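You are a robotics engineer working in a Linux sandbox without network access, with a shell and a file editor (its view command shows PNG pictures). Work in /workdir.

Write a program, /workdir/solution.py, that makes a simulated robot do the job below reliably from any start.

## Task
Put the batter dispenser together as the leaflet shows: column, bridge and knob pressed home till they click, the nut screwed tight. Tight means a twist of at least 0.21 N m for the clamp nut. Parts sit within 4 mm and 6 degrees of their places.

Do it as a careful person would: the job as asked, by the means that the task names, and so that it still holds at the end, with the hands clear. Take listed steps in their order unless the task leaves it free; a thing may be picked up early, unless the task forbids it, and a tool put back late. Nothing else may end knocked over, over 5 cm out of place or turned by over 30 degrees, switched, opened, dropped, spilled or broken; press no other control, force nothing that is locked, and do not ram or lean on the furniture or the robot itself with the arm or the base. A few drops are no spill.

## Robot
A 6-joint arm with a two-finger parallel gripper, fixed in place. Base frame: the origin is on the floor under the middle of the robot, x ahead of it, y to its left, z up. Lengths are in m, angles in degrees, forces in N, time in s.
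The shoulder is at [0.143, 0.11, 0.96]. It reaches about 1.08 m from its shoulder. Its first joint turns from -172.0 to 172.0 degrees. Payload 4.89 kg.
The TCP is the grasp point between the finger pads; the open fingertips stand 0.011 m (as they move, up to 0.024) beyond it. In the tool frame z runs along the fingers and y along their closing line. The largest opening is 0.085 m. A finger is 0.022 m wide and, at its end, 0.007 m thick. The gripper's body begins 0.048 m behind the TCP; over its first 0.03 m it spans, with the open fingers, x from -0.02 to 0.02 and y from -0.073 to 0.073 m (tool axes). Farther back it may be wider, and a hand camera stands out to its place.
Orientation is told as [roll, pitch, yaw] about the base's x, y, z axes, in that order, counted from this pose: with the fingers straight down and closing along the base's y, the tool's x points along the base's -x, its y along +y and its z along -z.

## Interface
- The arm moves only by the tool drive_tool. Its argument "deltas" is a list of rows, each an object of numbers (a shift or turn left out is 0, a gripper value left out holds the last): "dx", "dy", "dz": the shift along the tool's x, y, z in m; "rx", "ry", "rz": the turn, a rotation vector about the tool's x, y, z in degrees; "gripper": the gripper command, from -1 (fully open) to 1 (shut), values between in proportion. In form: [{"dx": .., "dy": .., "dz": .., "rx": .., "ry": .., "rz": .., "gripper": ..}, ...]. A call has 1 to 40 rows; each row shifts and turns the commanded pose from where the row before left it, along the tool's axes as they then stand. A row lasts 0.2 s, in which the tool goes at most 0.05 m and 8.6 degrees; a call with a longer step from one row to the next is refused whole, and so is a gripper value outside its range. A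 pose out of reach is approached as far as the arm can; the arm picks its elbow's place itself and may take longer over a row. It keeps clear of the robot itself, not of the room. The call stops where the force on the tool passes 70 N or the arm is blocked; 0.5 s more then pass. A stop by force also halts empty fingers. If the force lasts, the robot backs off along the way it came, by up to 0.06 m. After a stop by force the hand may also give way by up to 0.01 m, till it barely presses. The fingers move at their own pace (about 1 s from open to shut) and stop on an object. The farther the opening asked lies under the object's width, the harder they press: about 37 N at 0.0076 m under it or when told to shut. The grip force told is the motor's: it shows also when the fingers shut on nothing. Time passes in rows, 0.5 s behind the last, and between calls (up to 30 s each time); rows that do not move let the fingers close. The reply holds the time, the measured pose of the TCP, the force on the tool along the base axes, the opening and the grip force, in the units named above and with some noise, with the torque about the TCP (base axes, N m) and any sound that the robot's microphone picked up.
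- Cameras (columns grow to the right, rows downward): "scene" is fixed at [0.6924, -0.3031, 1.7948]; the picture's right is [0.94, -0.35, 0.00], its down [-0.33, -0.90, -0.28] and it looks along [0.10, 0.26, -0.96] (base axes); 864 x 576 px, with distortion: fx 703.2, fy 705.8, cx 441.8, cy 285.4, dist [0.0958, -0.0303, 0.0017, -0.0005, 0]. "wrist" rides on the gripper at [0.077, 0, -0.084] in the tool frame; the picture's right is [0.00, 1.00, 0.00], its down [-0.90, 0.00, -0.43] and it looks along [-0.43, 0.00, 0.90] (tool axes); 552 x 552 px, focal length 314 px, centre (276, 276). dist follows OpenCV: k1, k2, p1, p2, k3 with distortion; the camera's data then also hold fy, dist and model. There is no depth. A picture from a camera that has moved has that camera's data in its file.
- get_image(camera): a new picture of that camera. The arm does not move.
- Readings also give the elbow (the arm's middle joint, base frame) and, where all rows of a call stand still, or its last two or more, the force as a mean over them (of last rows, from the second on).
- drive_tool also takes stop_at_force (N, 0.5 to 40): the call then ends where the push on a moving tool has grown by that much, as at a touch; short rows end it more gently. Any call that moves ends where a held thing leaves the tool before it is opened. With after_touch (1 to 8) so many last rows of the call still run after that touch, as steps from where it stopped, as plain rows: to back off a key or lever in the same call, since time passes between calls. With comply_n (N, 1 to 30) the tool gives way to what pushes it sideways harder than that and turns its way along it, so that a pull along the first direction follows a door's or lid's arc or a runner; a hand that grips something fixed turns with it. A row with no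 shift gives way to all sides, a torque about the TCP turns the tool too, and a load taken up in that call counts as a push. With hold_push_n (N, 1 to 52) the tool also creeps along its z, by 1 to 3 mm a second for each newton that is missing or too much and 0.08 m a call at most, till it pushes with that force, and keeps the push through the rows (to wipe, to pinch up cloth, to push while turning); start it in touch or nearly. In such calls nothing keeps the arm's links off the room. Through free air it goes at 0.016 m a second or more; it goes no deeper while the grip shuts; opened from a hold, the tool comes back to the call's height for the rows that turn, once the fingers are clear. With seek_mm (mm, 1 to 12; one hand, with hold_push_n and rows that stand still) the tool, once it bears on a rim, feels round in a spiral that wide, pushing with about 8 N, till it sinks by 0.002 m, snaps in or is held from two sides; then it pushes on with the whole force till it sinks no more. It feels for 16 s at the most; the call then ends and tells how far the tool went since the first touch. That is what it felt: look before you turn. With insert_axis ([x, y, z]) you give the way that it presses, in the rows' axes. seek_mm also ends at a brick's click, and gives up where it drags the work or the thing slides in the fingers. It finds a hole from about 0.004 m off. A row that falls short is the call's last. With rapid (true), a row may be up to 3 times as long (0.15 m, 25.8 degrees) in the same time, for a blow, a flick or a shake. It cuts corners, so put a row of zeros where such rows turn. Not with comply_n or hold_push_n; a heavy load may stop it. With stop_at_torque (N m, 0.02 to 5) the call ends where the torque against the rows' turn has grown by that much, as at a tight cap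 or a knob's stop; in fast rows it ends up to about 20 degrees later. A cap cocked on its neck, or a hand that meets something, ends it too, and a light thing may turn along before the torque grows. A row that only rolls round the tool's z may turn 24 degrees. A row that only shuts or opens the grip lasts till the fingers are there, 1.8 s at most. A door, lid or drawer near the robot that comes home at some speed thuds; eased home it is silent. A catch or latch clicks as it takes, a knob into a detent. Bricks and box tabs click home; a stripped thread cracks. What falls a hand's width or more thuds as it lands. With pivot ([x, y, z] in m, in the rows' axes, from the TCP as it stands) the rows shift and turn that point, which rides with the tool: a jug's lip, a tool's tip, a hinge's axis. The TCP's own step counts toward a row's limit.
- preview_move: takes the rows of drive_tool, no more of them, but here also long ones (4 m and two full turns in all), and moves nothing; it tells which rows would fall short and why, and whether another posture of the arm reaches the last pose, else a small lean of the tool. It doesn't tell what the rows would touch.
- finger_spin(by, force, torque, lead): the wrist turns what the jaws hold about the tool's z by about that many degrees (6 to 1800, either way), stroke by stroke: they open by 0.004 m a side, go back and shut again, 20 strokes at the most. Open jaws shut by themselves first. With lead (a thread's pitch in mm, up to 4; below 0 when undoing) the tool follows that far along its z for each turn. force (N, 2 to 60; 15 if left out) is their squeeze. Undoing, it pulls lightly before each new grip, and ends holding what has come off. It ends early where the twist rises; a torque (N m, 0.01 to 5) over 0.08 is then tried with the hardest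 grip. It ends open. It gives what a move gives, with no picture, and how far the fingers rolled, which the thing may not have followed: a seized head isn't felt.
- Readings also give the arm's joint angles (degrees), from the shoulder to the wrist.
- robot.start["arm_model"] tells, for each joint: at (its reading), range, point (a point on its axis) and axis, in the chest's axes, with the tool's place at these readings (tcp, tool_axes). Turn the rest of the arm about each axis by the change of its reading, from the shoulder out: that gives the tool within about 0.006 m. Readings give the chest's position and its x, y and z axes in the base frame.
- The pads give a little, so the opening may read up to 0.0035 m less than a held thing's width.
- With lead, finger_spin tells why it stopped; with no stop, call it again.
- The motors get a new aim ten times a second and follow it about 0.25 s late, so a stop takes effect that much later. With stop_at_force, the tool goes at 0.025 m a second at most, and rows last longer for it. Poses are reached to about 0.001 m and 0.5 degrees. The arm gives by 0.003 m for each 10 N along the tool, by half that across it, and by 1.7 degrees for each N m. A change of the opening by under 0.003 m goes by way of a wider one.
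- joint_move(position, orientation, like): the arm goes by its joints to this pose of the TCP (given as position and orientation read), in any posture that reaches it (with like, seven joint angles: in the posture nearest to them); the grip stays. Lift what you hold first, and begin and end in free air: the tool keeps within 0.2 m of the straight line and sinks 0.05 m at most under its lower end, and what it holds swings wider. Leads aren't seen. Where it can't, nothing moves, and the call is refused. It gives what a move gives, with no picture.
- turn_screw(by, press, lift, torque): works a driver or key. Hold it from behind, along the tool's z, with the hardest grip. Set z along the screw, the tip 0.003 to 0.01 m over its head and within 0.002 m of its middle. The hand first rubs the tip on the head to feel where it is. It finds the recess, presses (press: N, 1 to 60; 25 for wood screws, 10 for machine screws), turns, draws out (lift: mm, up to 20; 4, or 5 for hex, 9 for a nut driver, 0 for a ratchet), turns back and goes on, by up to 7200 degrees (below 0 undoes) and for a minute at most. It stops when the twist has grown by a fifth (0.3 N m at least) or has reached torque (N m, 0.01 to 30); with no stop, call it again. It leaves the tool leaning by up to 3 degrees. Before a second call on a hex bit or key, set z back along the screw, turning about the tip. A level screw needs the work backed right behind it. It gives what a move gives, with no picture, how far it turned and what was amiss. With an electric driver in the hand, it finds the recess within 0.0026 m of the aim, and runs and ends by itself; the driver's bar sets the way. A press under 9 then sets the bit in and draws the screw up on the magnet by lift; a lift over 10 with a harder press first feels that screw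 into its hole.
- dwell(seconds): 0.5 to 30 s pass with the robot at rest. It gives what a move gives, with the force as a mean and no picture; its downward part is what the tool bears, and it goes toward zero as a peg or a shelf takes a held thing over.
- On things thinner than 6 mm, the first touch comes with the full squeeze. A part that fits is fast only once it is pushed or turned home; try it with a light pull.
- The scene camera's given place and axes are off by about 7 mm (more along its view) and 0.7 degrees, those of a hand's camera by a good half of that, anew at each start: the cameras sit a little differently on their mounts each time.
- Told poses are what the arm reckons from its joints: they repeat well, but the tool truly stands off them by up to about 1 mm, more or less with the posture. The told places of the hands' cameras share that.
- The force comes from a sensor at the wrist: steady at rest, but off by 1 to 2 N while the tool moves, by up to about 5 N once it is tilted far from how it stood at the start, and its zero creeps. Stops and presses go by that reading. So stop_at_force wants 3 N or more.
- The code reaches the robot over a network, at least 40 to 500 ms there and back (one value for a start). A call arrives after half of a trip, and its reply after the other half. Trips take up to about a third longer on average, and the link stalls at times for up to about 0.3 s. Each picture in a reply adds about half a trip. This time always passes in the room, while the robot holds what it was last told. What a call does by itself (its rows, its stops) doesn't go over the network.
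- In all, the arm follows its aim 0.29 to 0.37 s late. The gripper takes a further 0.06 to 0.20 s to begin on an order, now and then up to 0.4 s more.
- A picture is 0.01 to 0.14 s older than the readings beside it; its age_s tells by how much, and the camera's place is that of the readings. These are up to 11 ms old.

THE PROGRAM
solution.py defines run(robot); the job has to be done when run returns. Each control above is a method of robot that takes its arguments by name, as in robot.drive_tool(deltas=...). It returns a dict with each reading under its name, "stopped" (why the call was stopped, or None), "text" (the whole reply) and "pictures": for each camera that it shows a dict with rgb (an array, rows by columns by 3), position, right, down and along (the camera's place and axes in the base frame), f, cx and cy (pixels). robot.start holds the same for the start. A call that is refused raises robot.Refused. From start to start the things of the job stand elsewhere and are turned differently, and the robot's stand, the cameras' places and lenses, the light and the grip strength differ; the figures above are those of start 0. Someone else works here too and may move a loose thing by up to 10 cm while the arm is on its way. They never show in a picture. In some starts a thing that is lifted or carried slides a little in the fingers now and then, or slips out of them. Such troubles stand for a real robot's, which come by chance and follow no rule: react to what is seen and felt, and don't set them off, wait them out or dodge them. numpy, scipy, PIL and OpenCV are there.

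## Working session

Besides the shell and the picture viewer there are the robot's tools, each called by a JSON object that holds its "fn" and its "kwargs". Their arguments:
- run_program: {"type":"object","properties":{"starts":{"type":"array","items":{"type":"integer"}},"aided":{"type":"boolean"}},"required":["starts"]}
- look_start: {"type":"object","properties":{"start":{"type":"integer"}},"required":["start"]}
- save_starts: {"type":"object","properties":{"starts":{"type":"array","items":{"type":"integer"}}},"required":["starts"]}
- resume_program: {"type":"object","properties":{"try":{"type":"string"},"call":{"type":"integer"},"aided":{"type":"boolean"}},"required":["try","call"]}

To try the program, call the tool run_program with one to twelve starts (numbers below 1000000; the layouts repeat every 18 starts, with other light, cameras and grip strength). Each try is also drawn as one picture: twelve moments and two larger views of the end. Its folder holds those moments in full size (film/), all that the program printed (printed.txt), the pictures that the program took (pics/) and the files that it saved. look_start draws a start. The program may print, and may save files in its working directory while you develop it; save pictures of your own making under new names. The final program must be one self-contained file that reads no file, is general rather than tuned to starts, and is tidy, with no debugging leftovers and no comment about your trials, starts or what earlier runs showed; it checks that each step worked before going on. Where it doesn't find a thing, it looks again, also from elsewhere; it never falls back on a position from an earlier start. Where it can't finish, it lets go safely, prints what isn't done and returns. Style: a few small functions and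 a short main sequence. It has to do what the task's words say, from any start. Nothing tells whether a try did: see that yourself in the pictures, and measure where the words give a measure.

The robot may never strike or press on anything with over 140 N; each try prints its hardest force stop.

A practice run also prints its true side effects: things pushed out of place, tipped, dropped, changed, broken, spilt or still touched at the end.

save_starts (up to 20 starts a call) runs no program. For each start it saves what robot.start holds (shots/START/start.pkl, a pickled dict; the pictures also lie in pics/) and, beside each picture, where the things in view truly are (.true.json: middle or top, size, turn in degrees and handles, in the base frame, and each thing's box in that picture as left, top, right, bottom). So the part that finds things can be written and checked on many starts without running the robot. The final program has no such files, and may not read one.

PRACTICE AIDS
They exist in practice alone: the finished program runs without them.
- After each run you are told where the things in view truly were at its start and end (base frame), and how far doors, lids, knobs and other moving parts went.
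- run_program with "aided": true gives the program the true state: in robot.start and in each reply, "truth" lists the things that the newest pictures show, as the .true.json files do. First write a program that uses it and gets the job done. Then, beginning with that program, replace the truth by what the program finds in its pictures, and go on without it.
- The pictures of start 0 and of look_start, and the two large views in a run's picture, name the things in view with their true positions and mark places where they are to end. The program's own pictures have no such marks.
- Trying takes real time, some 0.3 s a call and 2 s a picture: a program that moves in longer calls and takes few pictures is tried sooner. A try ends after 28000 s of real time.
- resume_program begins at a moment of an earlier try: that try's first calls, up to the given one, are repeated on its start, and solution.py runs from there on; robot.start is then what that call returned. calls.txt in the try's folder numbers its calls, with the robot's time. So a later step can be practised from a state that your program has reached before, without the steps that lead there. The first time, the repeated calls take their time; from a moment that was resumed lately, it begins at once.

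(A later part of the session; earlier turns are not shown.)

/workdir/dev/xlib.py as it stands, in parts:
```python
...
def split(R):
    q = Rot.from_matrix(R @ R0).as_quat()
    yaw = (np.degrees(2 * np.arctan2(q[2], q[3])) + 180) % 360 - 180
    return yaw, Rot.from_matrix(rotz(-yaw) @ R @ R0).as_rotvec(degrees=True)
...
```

{"fn": "run_program", "kwargs": {"starts": [224,225,226,227,228,229,230,231,232,233]}}

```text
start 224: the program ran to its end; ended at 1121 s after 456 calls; force stops 0; side effects: none; picture: runs/031_start224/film.png
truly, at the start (base frame, m): drip pan middle [0.612, 0.06, 0.757], turned -45.0 degrees; drip grate middle [0.689, -0.018, 0.761], turned -45.0 degrees; ring arm middle [0.459, 0.039, 0.765], turned 129.0 degrees; batter hopper middle [0.779, -0.116, 0.801], turned -45.0 degrees; plunger rod middle [0.551, 0.121, 0.822], turned -45.0 degrees; return spring middle [0.563, -0.112, 0.758], turned -108.0 degrees; stand column middle [0.51, 0.162, 0.833], turned -45.0 degrees; clamp nut middle [0.668, -0.223, 0.748], turned -151.0 degrees; guide bridge middle [0.609, -0.056, 0.759], turned -45.0 degrees; plunger knob middle [0.758, -0.289, 0.755], turned -72.0 degrees; folded yellow t-shirt middle [0.519, 0.421, 0.771], turned -44.0 degrees; folded yellow t-shirt middle [0.524, 0.431, 0.75], turned -46.0 degrees; drip needle middle [0.285, 0.535, 0.792], turned 135.0 degrees; coffee flask middle [0.383, 0.564, 0.776], turned -45.0 degrees
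truly, at the end (base frame, m): drip pan middle [0.777, 0.085, 0.763], turned -45.0 degrees; drip grate middle [0.777, 0.086, 0.771], turned -45.0 degrees; ring arm middle [0.748, 0.114, 0.888], turned -45.0 degrees; batter hopper middle [0.79, 0.073, 0.919], turned -46.0 degrees; plunger rod middle [0.777, 0.085, 0.942], turned -44.0 degrees; return spring middle [0.777, 0.084, 0.951], turned -108.0 degrees; stand column middle [0.711, 0.152, 0.831], turned -45.0 degrees; clamp nut middle [0.711, 0.152, 0.908], turned -172.0 degrees; guide bridge middle [0.777, 0.085, 0.975], turned -45.0 degrees; plunger knob middle [0.777, 0.085, 1.015], turned -72.0 degrees
The nut took 0.31 N m.

start 225: the program ran to its end; ended at 1291 s after 537 calls; force stops 0; side effects: none; picture: runs/031_start225/film.png
truly, at the start (base frame, m): drip pan middle [0.647, 0.095, 0.757], turned -45.0 degrees; drip grate middle [0.725, 0.018, 0.761], turned -45.0 degrees; ring arm middle [0.423, 0.167, 0.757], turned 95.0 degrees; batter hopper middle [0.814, -0.08, 0.801], turned -45.0 degrees; plunger rod middle [0.586, 0.156, 0.822], turned -45.0 degrees; return spring middle [0.603, -0.085, 0.758], turned 35.0 degrees; stand column middle [0.545, 0.197, 0.833], turned -45.0 degrees; clamp nut middle [0.896, -0.28, 0.748], turned -160.0 degrees; guide bridge middle [0.644, -0.021, 0.759], turned -45.0 degrees; plunger knob middle [0.665, -0.145, 0.755], turned -154.0 degrees; draining board middle [0.668, 0.018, 0.755], turned -45.0 degrees
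truly, at the end (base frame, m): drip pan middle [0.813, 0.121, 0.763], turned -45.0 degrees; drip grate middle [0.813, 0.121, 0.771], turned -45.0 degrees; ring arm middle [0.784, 0.15, 0.888], turned -45.0 degrees; batter hopper middle [0.824, 0.107, 0.919], turned -47.0 degrees; plunger rod middle [0.813, 0.12, 0.942], turned -45.0 degrees; return spring middle [0.813, 0.12, 0.951], turned 35.0 degrees; stand column middle [0.746, 0.187, 0.831], turned -45.0 degrees; clamp nut middle [0.746, 0.187, 0.908], turned 174.0 degrees; guide bridge middle [0.812, 0.12, 0.975], turned -45.0 degrees; plunger knob middle [0.813, 0.12, 1.015], turned -154.0 degrees
The nut took 0.30 N m.

start 226: the program ran to its end; ended at 1515 s after 689 calls; force stops 0; side effects: none; picture: runs/031_start226/film.png
truly, at the start (base frame, m): drip pan middle [0.859, 0.025, 0.757], turned -45.0 degrees; drip grate middle [0.937, -0.053, 0.761], turned -45.0 degrees; ring arm middle [0.837, 0.174, 0.752], turned 120.0 degrees; batter hopper middle [1.027, -0.151, 0.801], turned -45.0 degrees; plunger rod middle [0.798, 0.086, 0.822], turned -45.0 degrees; return spring middle [0.685, -0.025, 0.758], turned 13.0 degrees; stand column middle [0.757, 0.127, 0.833], turned -45.0 degrees; clamp nut middle [0.878, -0.205, 0.748], turned 144.0 degrees; guide bridge middle [0.856, -0.091, 0.759], turned -45.0 degrees; plunger knob middle [0.921, -0.261, 0.755], turned -85.0 degrees
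truly, at the end (base frame, m): drip pan middle [1.024, 0.05, 0.763], turned 135.0 degrees; drip grate middle [1.025, 0.05, 0.771], turned -45.0 degrees; ring arm middle [0.996, 0.079, 0.888], turned -45.0 degrees; batter hopper middle [1.037, 0.038, 0.919], turned -44.0 degrees; plunger rod middle [1.025, 0.05, 0.942], turned -46.0 degrees; return spring middle [1.024, 0.051, 0.951], turned -2.0 degrees; stand column middle [0.958, 0.117, 0.831], turned -135.0 degrees; clamp nut middle [0.958, 0.117, 0.908], turned 7.0 degrees; guide bridge middle [1.025, 0.05, 0.975], turned -45.0 degrees; plunger knob middle [1.025, 0.05, 1.015], turned -70.0 degrees
Trying again: the pan doesn't go onto its seat.
The nut took 0.35 N m.

start 227: the program ran to its end; ended at 1905 s after 475 calls; force stops 0; side effects: none; picture: runs/031_start227/film.png
truly, at the start (base frame, m): drip pan middle [0.788, 0.166, 0.757], turned -45.0 degrees; drip grate middle [0.866, 0.088, 0.761], turned -45.0 degrees; ring arm middle [0.593, 0.219, 0.763], turned 140.0 degrees; batter hopper middle [0.956, -0.01, 0.801], turned -45.0 degrees; plunger rod middle [0.728, 0.227, 0.822], turned -45.0 degrees; return spring middle [0.861, -0.14, 0.758], turned -63.0 degrees; stand column middle [0.687, 0.268, 0.833], turned -45.0 degrees; clamp nut middle [0.882, -0.058, 0.756], turned 135.0 degrees; guide bridge middle [0.786, 0.05, 0.759], turned -45.0 degrees; plunger knob middle [1.039, -0.226, 0.755], turned -91.0 degrees; drip needle middle [0.462, 0.641, 0.792], turned 135.0 degrees; drip needle middle [0.422, 0.681, 0.792], turned 135.0 degrees; coffee flask middle [0.56, 0.67, 0.776], turned -45.0 degrees; cork funnel middle [0.491, 0.725, 0.748], turned 135.0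 degrees; folded yellow t-shirt middle [0.696, 0.527, 0.771], turned -44.0 degrees; dripper shelf middle [0.301, 0.824, 0.757], turned -45.0 degrees
truly, at the end (base frame, m): drip pan middle [0.954, 0.191, 0.763], turned 135.0 degrees; drip grate middle [0.955, 0.191, 0.771], turned -45.0 degrees; ring arm middle [0.925, 0.22, 0.887], turned -45.0 degrees; batter hopper middle [0.891, -0.02, 0.801], turned -40.0 degrees; plunger rod middle [0.728, 0.227, 0.822], turned -45.0 degrees; return spring middle [0.861, -0.14, 0.758], turned -63.0 degrees; stand column middle [0.887, 0.258, 0.831], turned -45.0 degrees; clamp nut middle [0.882, -0.058, 0.756], turned 135.0 degrees; guide bridge middle [0.786, 0.05, 0.759], turned -45.0 degrees; plunger knob middle [1.039, -0.226, 0.755], turned -91.0 degrees; draining board middle [0.81, 0.088, 0.755], turned -45.0 degrees; dispenser base middle [0.933, 0.212, 0.761], turned -45.0 degrees
Trying again: the fingers met something on their way to the nut.
Trying again: there is no way to grip the nut where it was seen.
Trying again: there is no way to grip the nut where it was seen.
Trying again: there is no way to grip the nut where it was seen.
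Trying again: the nut isn't where it was seen.
Trying again: there is no way to grip the nut where it was seen.
Trying again: the nut isn't where it was seen.
Trying again: there is no way to grip the nut where it was seen.
Not done: the nut can't be brought to its seat. Still loose: nut, hopper, rod, spring, bridge, knob.

start 228: the program ran to its end; ended at 1143 s after 448 calls; force stops 0; side effects: none; picture: runs/031_start228/film.png
truly, at the start (base frame, m): drip pan middle [0.753, 0.06, 0.757], turned -45.0 degrees; drip grate middle [0.831, -0.018, 0.761], turned -45.0 degrees; ring arm middle [0.629, 0.065, 0.77], turned -45.0 degrees; batter hopper middle [0.92, -0.116, 0.801], turned -45.0 degrees; plunger rod middle [0.692, 0.121, 0.822], turned -45.0 degrees; return spring middle [0.932, -0.291, 0.758], turned 108.0 degrees; stand column middle [0.651, 0.162, 0.833], turned -45.0 degrees; clamp nut middle [0.993, -0.317, 0.748], turned -50.0 degrees; guide bridge middle [0.75, -0.056, 0.759], turned -45.0 degrees; plunger knob middle [0.805, -0.217, 0.755], turned 36.0 degrees; draining board middle [0.774, -0.018, 0.755], turned -45.0 degrees
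truly, at the end (base frame, m): drip pan middle [0.919, 0.085, 0.763], turned -45.0 degrees; drip grate middle [0.92, 0.085, 0.771], turned -45.0 degrees; ring arm middle [0.89, 0.114, 0.888], turned -45.0 degrees; batter hopper middle [0.931, 0.072, 0.919], turned -45.0 degrees; plunger rod middle [0.918, 0.085, 0.942], turned 180.0 degrees; return spring middle [0.919, 0.084, 0.951], turned 106.0 degrees; stand column middle [0.852, 0.152, 0.831], turned -45.0 degrees; clamp nut middle [0.852, 0.152, 0.908], turned -67.0 degrees; guide bridge middle [0.918, 0.085, 0.975], turned -45.0 degrees; plunger knob middle [0.918, 0.085, 1.015], turned -99.0 degrees
The nut took 0.29 N m.

start 229: the program ran to its end; ended at 1249 s after 479 calls; force stops 0; side effects: none; picture: runs/031_start229/film.png
truly, at the start (base frame, m): drip pan middle [0.788, 0.025, 0.757], turned -45.0 degrees; drip grate middle [0.866, -0.053, 0.761], turned -45.0 degrees; ring arm middle [0.551, 0.09, 0.757], turned 138.0 degrees; batter hopper middle [0.956, -0.151, 0.801], turned -45.0 degrees; plunger rod middle [0.728, 0.086, 0.822], turned -45.0 degrees; return spring middle [0.846, -0.158, 0.766], turned -45.0 degrees; stand column middle [0.687, 0.127, 0.833], turned -45.0 degrees; clamp nut middle [0.795, -0.199, 0.748], turned 108.0 degrees; guide bridge middle [0.786, -0.091, 0.759], turned -45.0 degrees; plunger knob middle [0.925, -0.242, 0.763], turned 135.0 degrees; draining board middle [0.81, -0.053, 0.755], turned -45.0 degrees
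truly, at the end (base frame, m): drip pan middle [0.955, 0.049, 0.763], turned -45.0 degrees; drip grate middle [0.954, 0.05, 0.771], turned -45.0 degrees; ring arm middle [0.925, 0.079, 0.888], turned -45.0 degrees; batter hopper middle [0.966, 0.038, 0.919], turned -46.0 degrees; plunger rod middle [0.954, 0.05, 0.942], turned 179.0 degrees; return spring middle [0.954, 0.05, 0.951], turned -60.0 degrees; stand column middle [0.887, 0.117, 0.831], turned -45.0 degrees; clamp nut middle [0.888, 0.117, 0.908], turned 88.0 degrees; guide bridge middle [0.954, 0.051, 0.975], turned -45.0 degrees; plunger knob middle [0.954, 0.05, 1.015], turned 136.0 degrees
The nut took 0.31 N m.

start 230: the program ran to its end; ended at 1287 s after 499 calls; force stops 0; side effects: none; picture: runs/031_start230/film.png
truly, at the start (base frame, m): drip pan middle [0.718, 0.095, 0.757], turned -45.0 degrees; drip grate middle [0.795, 0.018, 0.761], turned -45.0 degrees; ring arm middle [0.523, 0.145, 0.762], turned -28.0 degrees; batter hopper middle [0.885, -0.08, 0.801], turned -45.0 degrees; plunger rod middle [0.657, 0.156, 0.822], turned -45.0 degrees; return spring middle [0.848, -0.254, 0.758], turned 130.0 degrees; stand column middle [0.616, 0.197, 0.833], turned -45.0 degrees; clamp nut middle [0.624, -0.045, 0.748], turned 59.0 degrees; guide bridge middle [0.715, -0.021, 0.759], turned -45.0 degrees; plunger knob middle [0.763, -0.166, 0.755], turned 31.0 degrees; draining board middle [0.739, 0.018, 0.755], turned -45.0 degrees; dispenser base middle [0.863, 0.141, 0.761], turned -45.0 degrees
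truly, at the end (base frame, m): drip pan middle [0.884, 0.121, 0.763], turned -45.0 degrees; drip grate middle [0.884, 0.12, 0.771], turned -45.0 degrees; ring arm middle [0.855, 0.15, 0.888], turned -45.0 degrees; batter hopper middle [0.896, 0.108, 0.919], turned -46.0 degrees; plunger rod middle [0.884, 0.12, 0.942], turned 173.0 degrees; return spring middle [0.885, 0.12, 0.951], turned 131.0 degrees; stand column middle [0.817, 0.187, 0.831], turned -45.0 degrees; clamp nut middle [0.817, 0.187, 0.908], turned 38.0 degrees; guide bridge middle [0.884, 0.121, 0.975], turned -45.0 degrees; plunger knob middle [0.884, 0.12, 1.015], turned -45.0 degrees
The nut took 0.30 N m.

start 231: the program ran to its end; ended at 1311 s after 450 calls; force stops 0; side effects: none; picture: runs/031_start231/film.png
truly, at the start (base frame, m): drip pan middle [0.753, -0.011, 0.757], turned -45.0 degrees; drip grate middle [0.831, -0.088, 0.761], turned -45.0 degrees; ring arm middle [0.548, 0.035, 0.763], turned -68.0 degrees; batter hopper middle [0.92, -0.187, 0.801], turned -45.0 degrees; plunger rod middle [0.692, 0.05, 0.822], turned -45.0 degrees; return spring middle [0.801, -0.265, 0.758], turned -91.0 degrees; stand column middle [0.651, 0.091, 0.833], turned -45.0 degrees; clamp nut middle [0.683, -0.163, 0.748], turned -32.0 degrees; guide bridge middle [0.75, -0.127, 0.759], turned -45.0 degrees; plunger knob middle [0.85, -0.315, 0.755], turned -136.0 degrees
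truly, at the end (base frame, m): drip pan middle [0.919, 0.014, 0.763], turned -45.0 degrees; drip grate middle [0.919, 0.015, 0.771], turned -45.0 degrees; ring arm middle [0.89, 0.044, 0.888], turned -45.0 degrees; batter hopper middle [0.931, 0.002, 0.919], turned -45.0 degrees; plunger rod middle [0.919, 0.015, 0.942], turned -168.0 degrees; return spring middle [0.918, 0.016, 0.951], turned -91.0 degrees; stand column middle [0.852, 0.081, 0.831], turned -45.0 degrees; clamp nut middle [0.852, 0.081, 0.908], turned -54.0 degrees; guide bridge middle [0.919, 0.015, 0.975], turned -45.0 degrees; plunger knob middle [0.919, 0.015, 1.015], turned 105.0 degrees
The nut took 0.34 N m.

start 232: the program ran to its end; ended at 1238 s after 476 calls; force stops 0; side effects: none; picture: runs/031_start232/film.png
truly, at the start (base frame, m): drip pan middle [0.682, -0.011, 0.757], turned -45.0 degrees; drip grate middle [0.76, -0.088, 0.761], turned -45.0 degrees; ring arm middle [0.48, 0.131, 0.756], turned 138.0 degrees; batter hopper middle [0.85, -0.187, 0.801], turned -45.0 degrees; plunger rod middle [0.622, 0.05, 0.822], turned -45.0 degrees; return spring middle [0.73, -0.277, 0.758], turned 89.0 degrees; stand column middle [0.581, 0.091, 0.833], turned -45.0 degrees; clamp nut middle [0.687, -0.237, 0.748], turned 82.0 degrees; guide bridge middle [0.68, -0.127, 0.759], turned -45.0 degrees; plunger knob middle [0.942, -0.3, 0.755], turned -134.0 degrees; drip needle middle [0.356, 0.465, 0.792], turned 135.0 degrees; drip needle middle [0.316, 0.504, 0.792], turned 135.0 degrees; coffee flask middle [0.454, 0.494, 0.776], turned -45.0 degrees; folded yellow t-shirt middle [0.59, 0.35, 0.771], turned -44.0 degrees; folded yellow t-shirt middle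 [0.594, 0.36, 0.75], turned -46.0 degrees; cork funnel middle [0.385, 0.548, 0.748], turned 135.0 degrees
truly, at the end (base frame, m): drip pan middle [0.849, 0.015, 0.763], turned -45.0 degrees; drip grate middle [0.849, 0.015, 0.771], turned -45.0 degrees; ring arm middle [0.819, 0.043, 0.888], turned -45.0 degrees; batter hopper middle [0.86, 0.002, 0.919], turned -45.0 degrees; plunger rod middle [0.847, 0.015, 0.942], turned -45.0 degrees; return spring middle [0.847, 0.016, 0.951], turned 89.0 degrees; clamp nut middle [0.781, 0.081, 0.908], turned 61.0 degrees; guide bridge middle [0.847, 0.015, 0.975], turned -45.0 degrees; plunger knob middle [0.847, 0.015, 1.015], turned -134.0 degrees
The nut took 0.30 N m.

start 233: the program ran to its end; ended at 1137 s after 456 calls; force stops 0; side effects: none; picture: runs/031_start233/film.png
truly, at the start (base frame, m): drip pan middle [0.788, 0.166, 0.757], turned -45.0 degrees; drip grate middle [0.866, 0.088, 0.761], turned -45.0 degrees; ring arm middle [0.665, 0.171, 0.77], turned -45.0 degrees; batter hopper middle [0.956, -0.01, 0.801], turned -45.0 degrees; plunger rod middle [0.728, 0.227, 0.822], turned -45.0 degrees; return spring middle [0.764, -0.028, 0.758], turned 70.0 degrees; stand column middle [0.687, 0.268, 0.833], turned -45.0 degrees; clamp nut middle [0.864, -0.128, 0.748], turned 163.0 degrees; guide bridge middle [0.786, 0.05, 0.759], turned -45.0 degrees; plunger knob middle [0.952, -0.208, 0.755], turned -23.0 degrees; draining board middle [0.81, 0.088, 0.755], turned -45.0 degrees
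truly, at the end (base frame, m): drip pan middle [0.955, 0.191, 0.763], turned 135.0 degrees; drip grate middle [0.956, 0.191, 0.771], turned -45.0 degrees; ring arm middle [0.925, 0.22, 0.888], turned -45.0 degrees; batter hopper middle [0.967, 0.179, 0.919], turned -45.0 degrees; plunger rod middle [0.954, 0.192, 0.942], turned 179.0 degrees; return spring middle [0.954, 0.193, 0.951], turned 114.0 degrees; stand column middle [0.888, 0.258, 0.831], turned -45.0 degrees; clamp nut middle [0.888, 0.258, 0.908], turned 68.0 degrees; guide bridge middle [0.954, 0.192, 0.975], turned -46.0 degrees; plunger knob middle [0.954, 0.192, 1.015], turned -24.0 degrees
The nut took 0.32 N m.
```

```bash
cd /workdir && cmp solution.py runs/031_start227/solution.py && cmp solution.py dev/final_v9.py && echo same; grep -c "open(\|imread\|pickle\|truth" solution.py; python - <<'E'
import glob, cv2, numpy as np, re
def pics(r): return sorted(glob.glob(f'runs/{r}/pics/*_wrist.png'), key=lambda p:int(re.findall(r'(\d+)_wrist',p)[0]))
p=pics('031_start227'); q=pics('031_start232'); r=pics('031_start226')
sel=[p[i] for i in (8,20,28,36,44,48,49,50,51,52,53,54,55,56,57)]+[q[i] for i in (-13,-5,-1)]
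ims=[cv2.putText(cv2.resize(cv2.imread(f),(310,310)),f.split('/')[1][-3:]+' '+f.split('/')[-1][:3],(5,20),0,0.6,(0,255,255),2) for f in sel]
cv2.imwrite('tmp/a.png',np.vstack([np.hstack(ims[i:i+6]) for i in range(0,18,6)]))
E
```

```text
same
0
```

View /workdir/tmp/a.png

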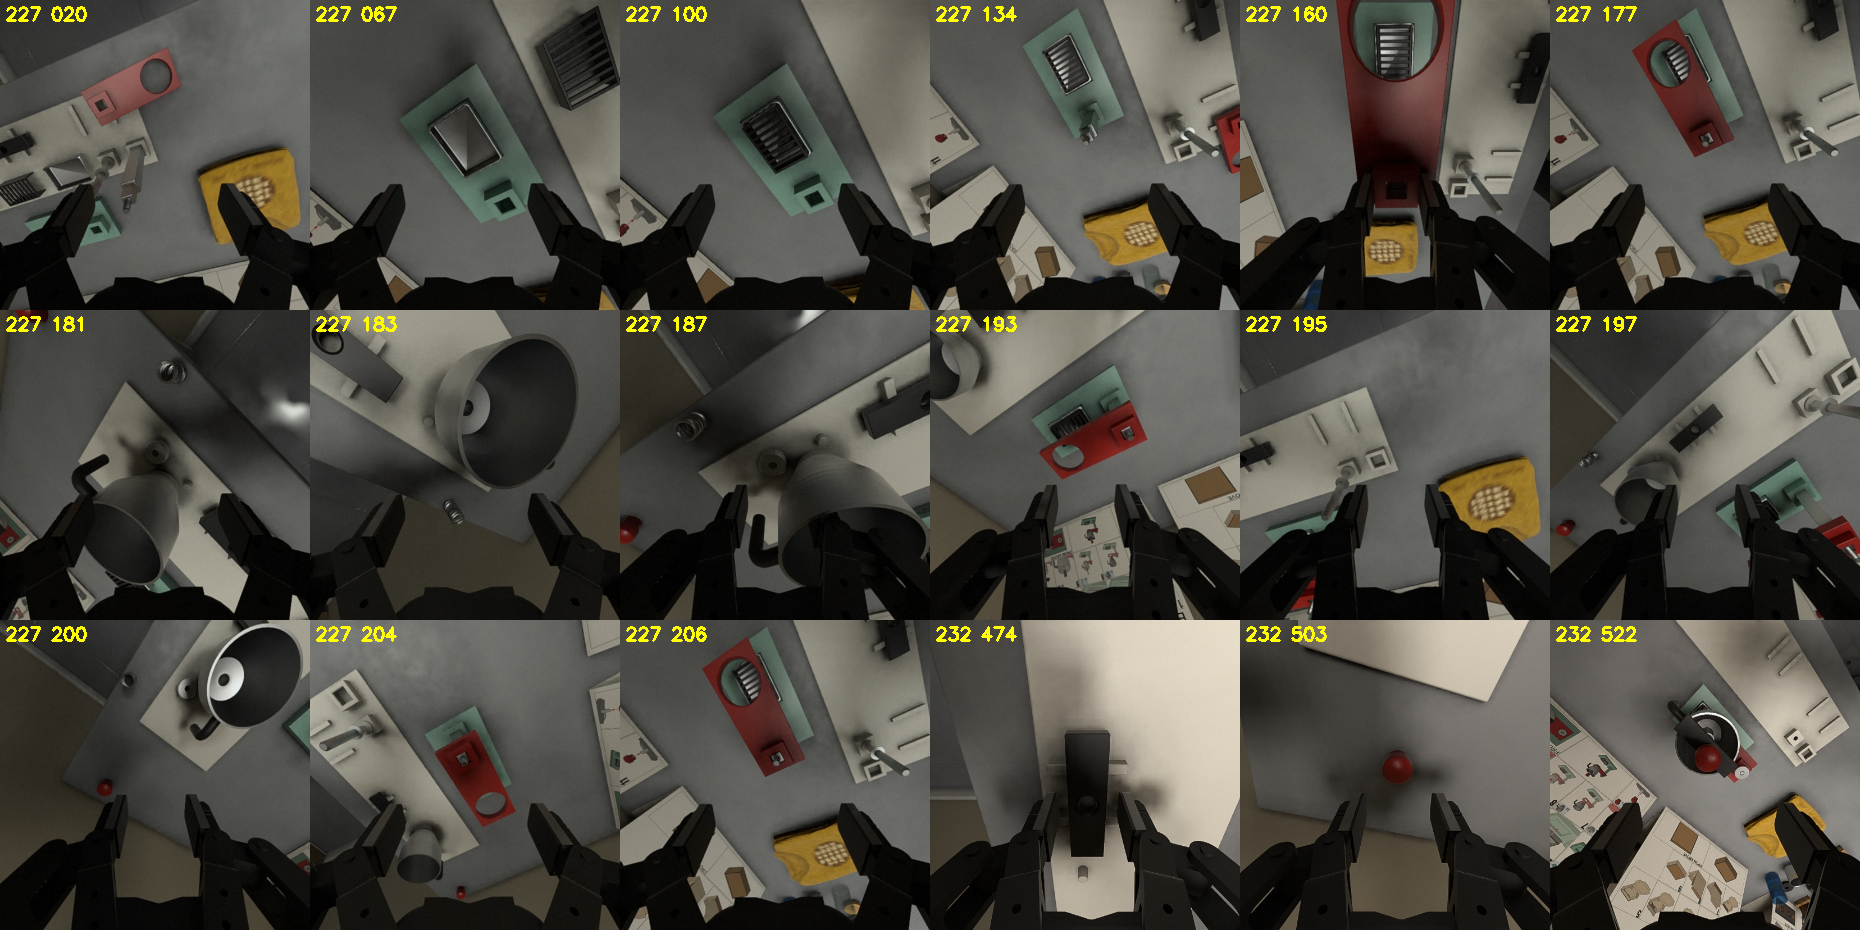

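View /workdir/runs/031_start227/film.png

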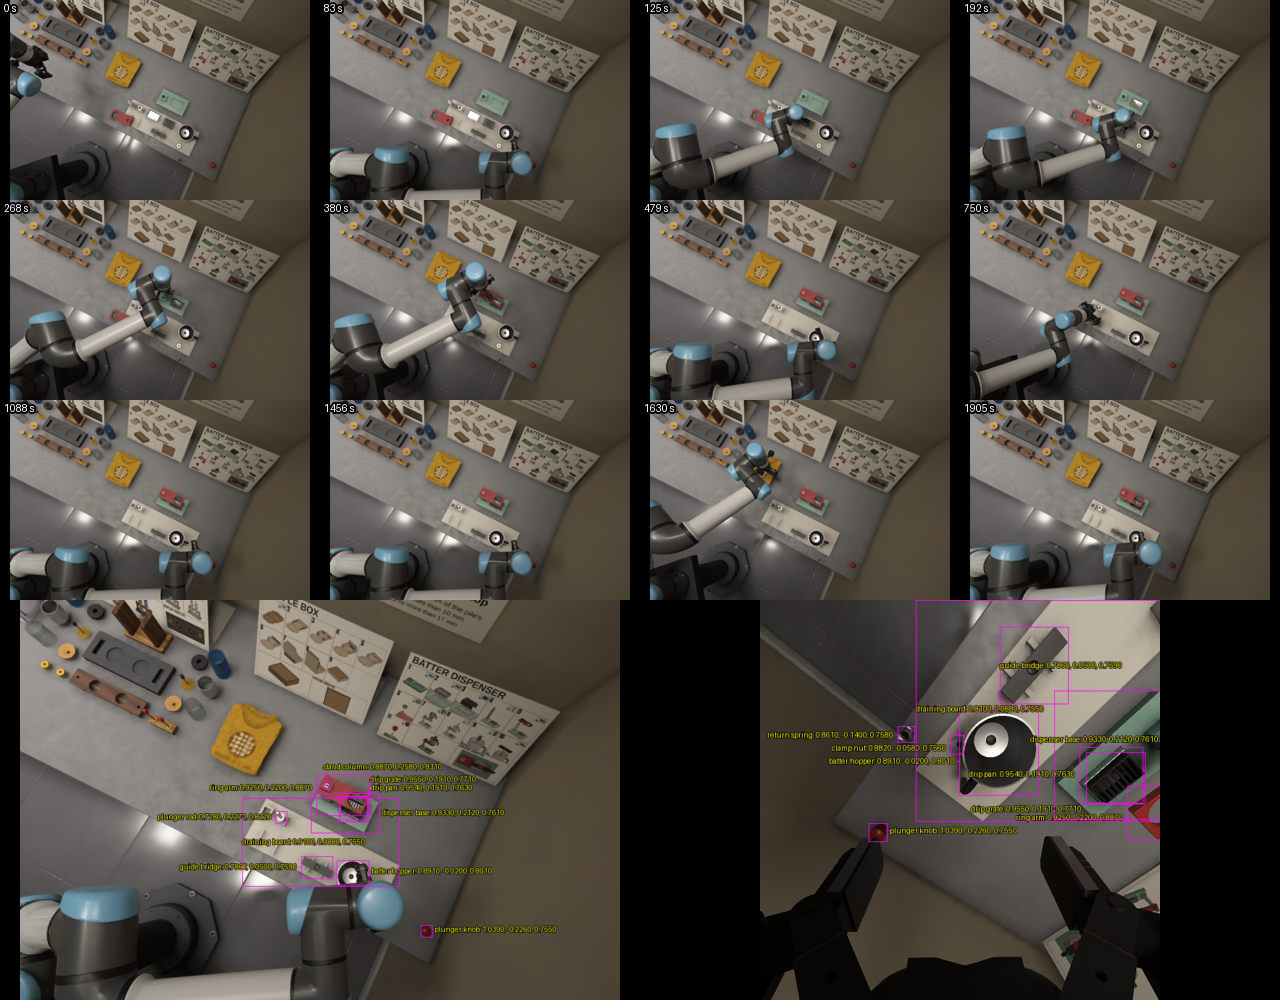

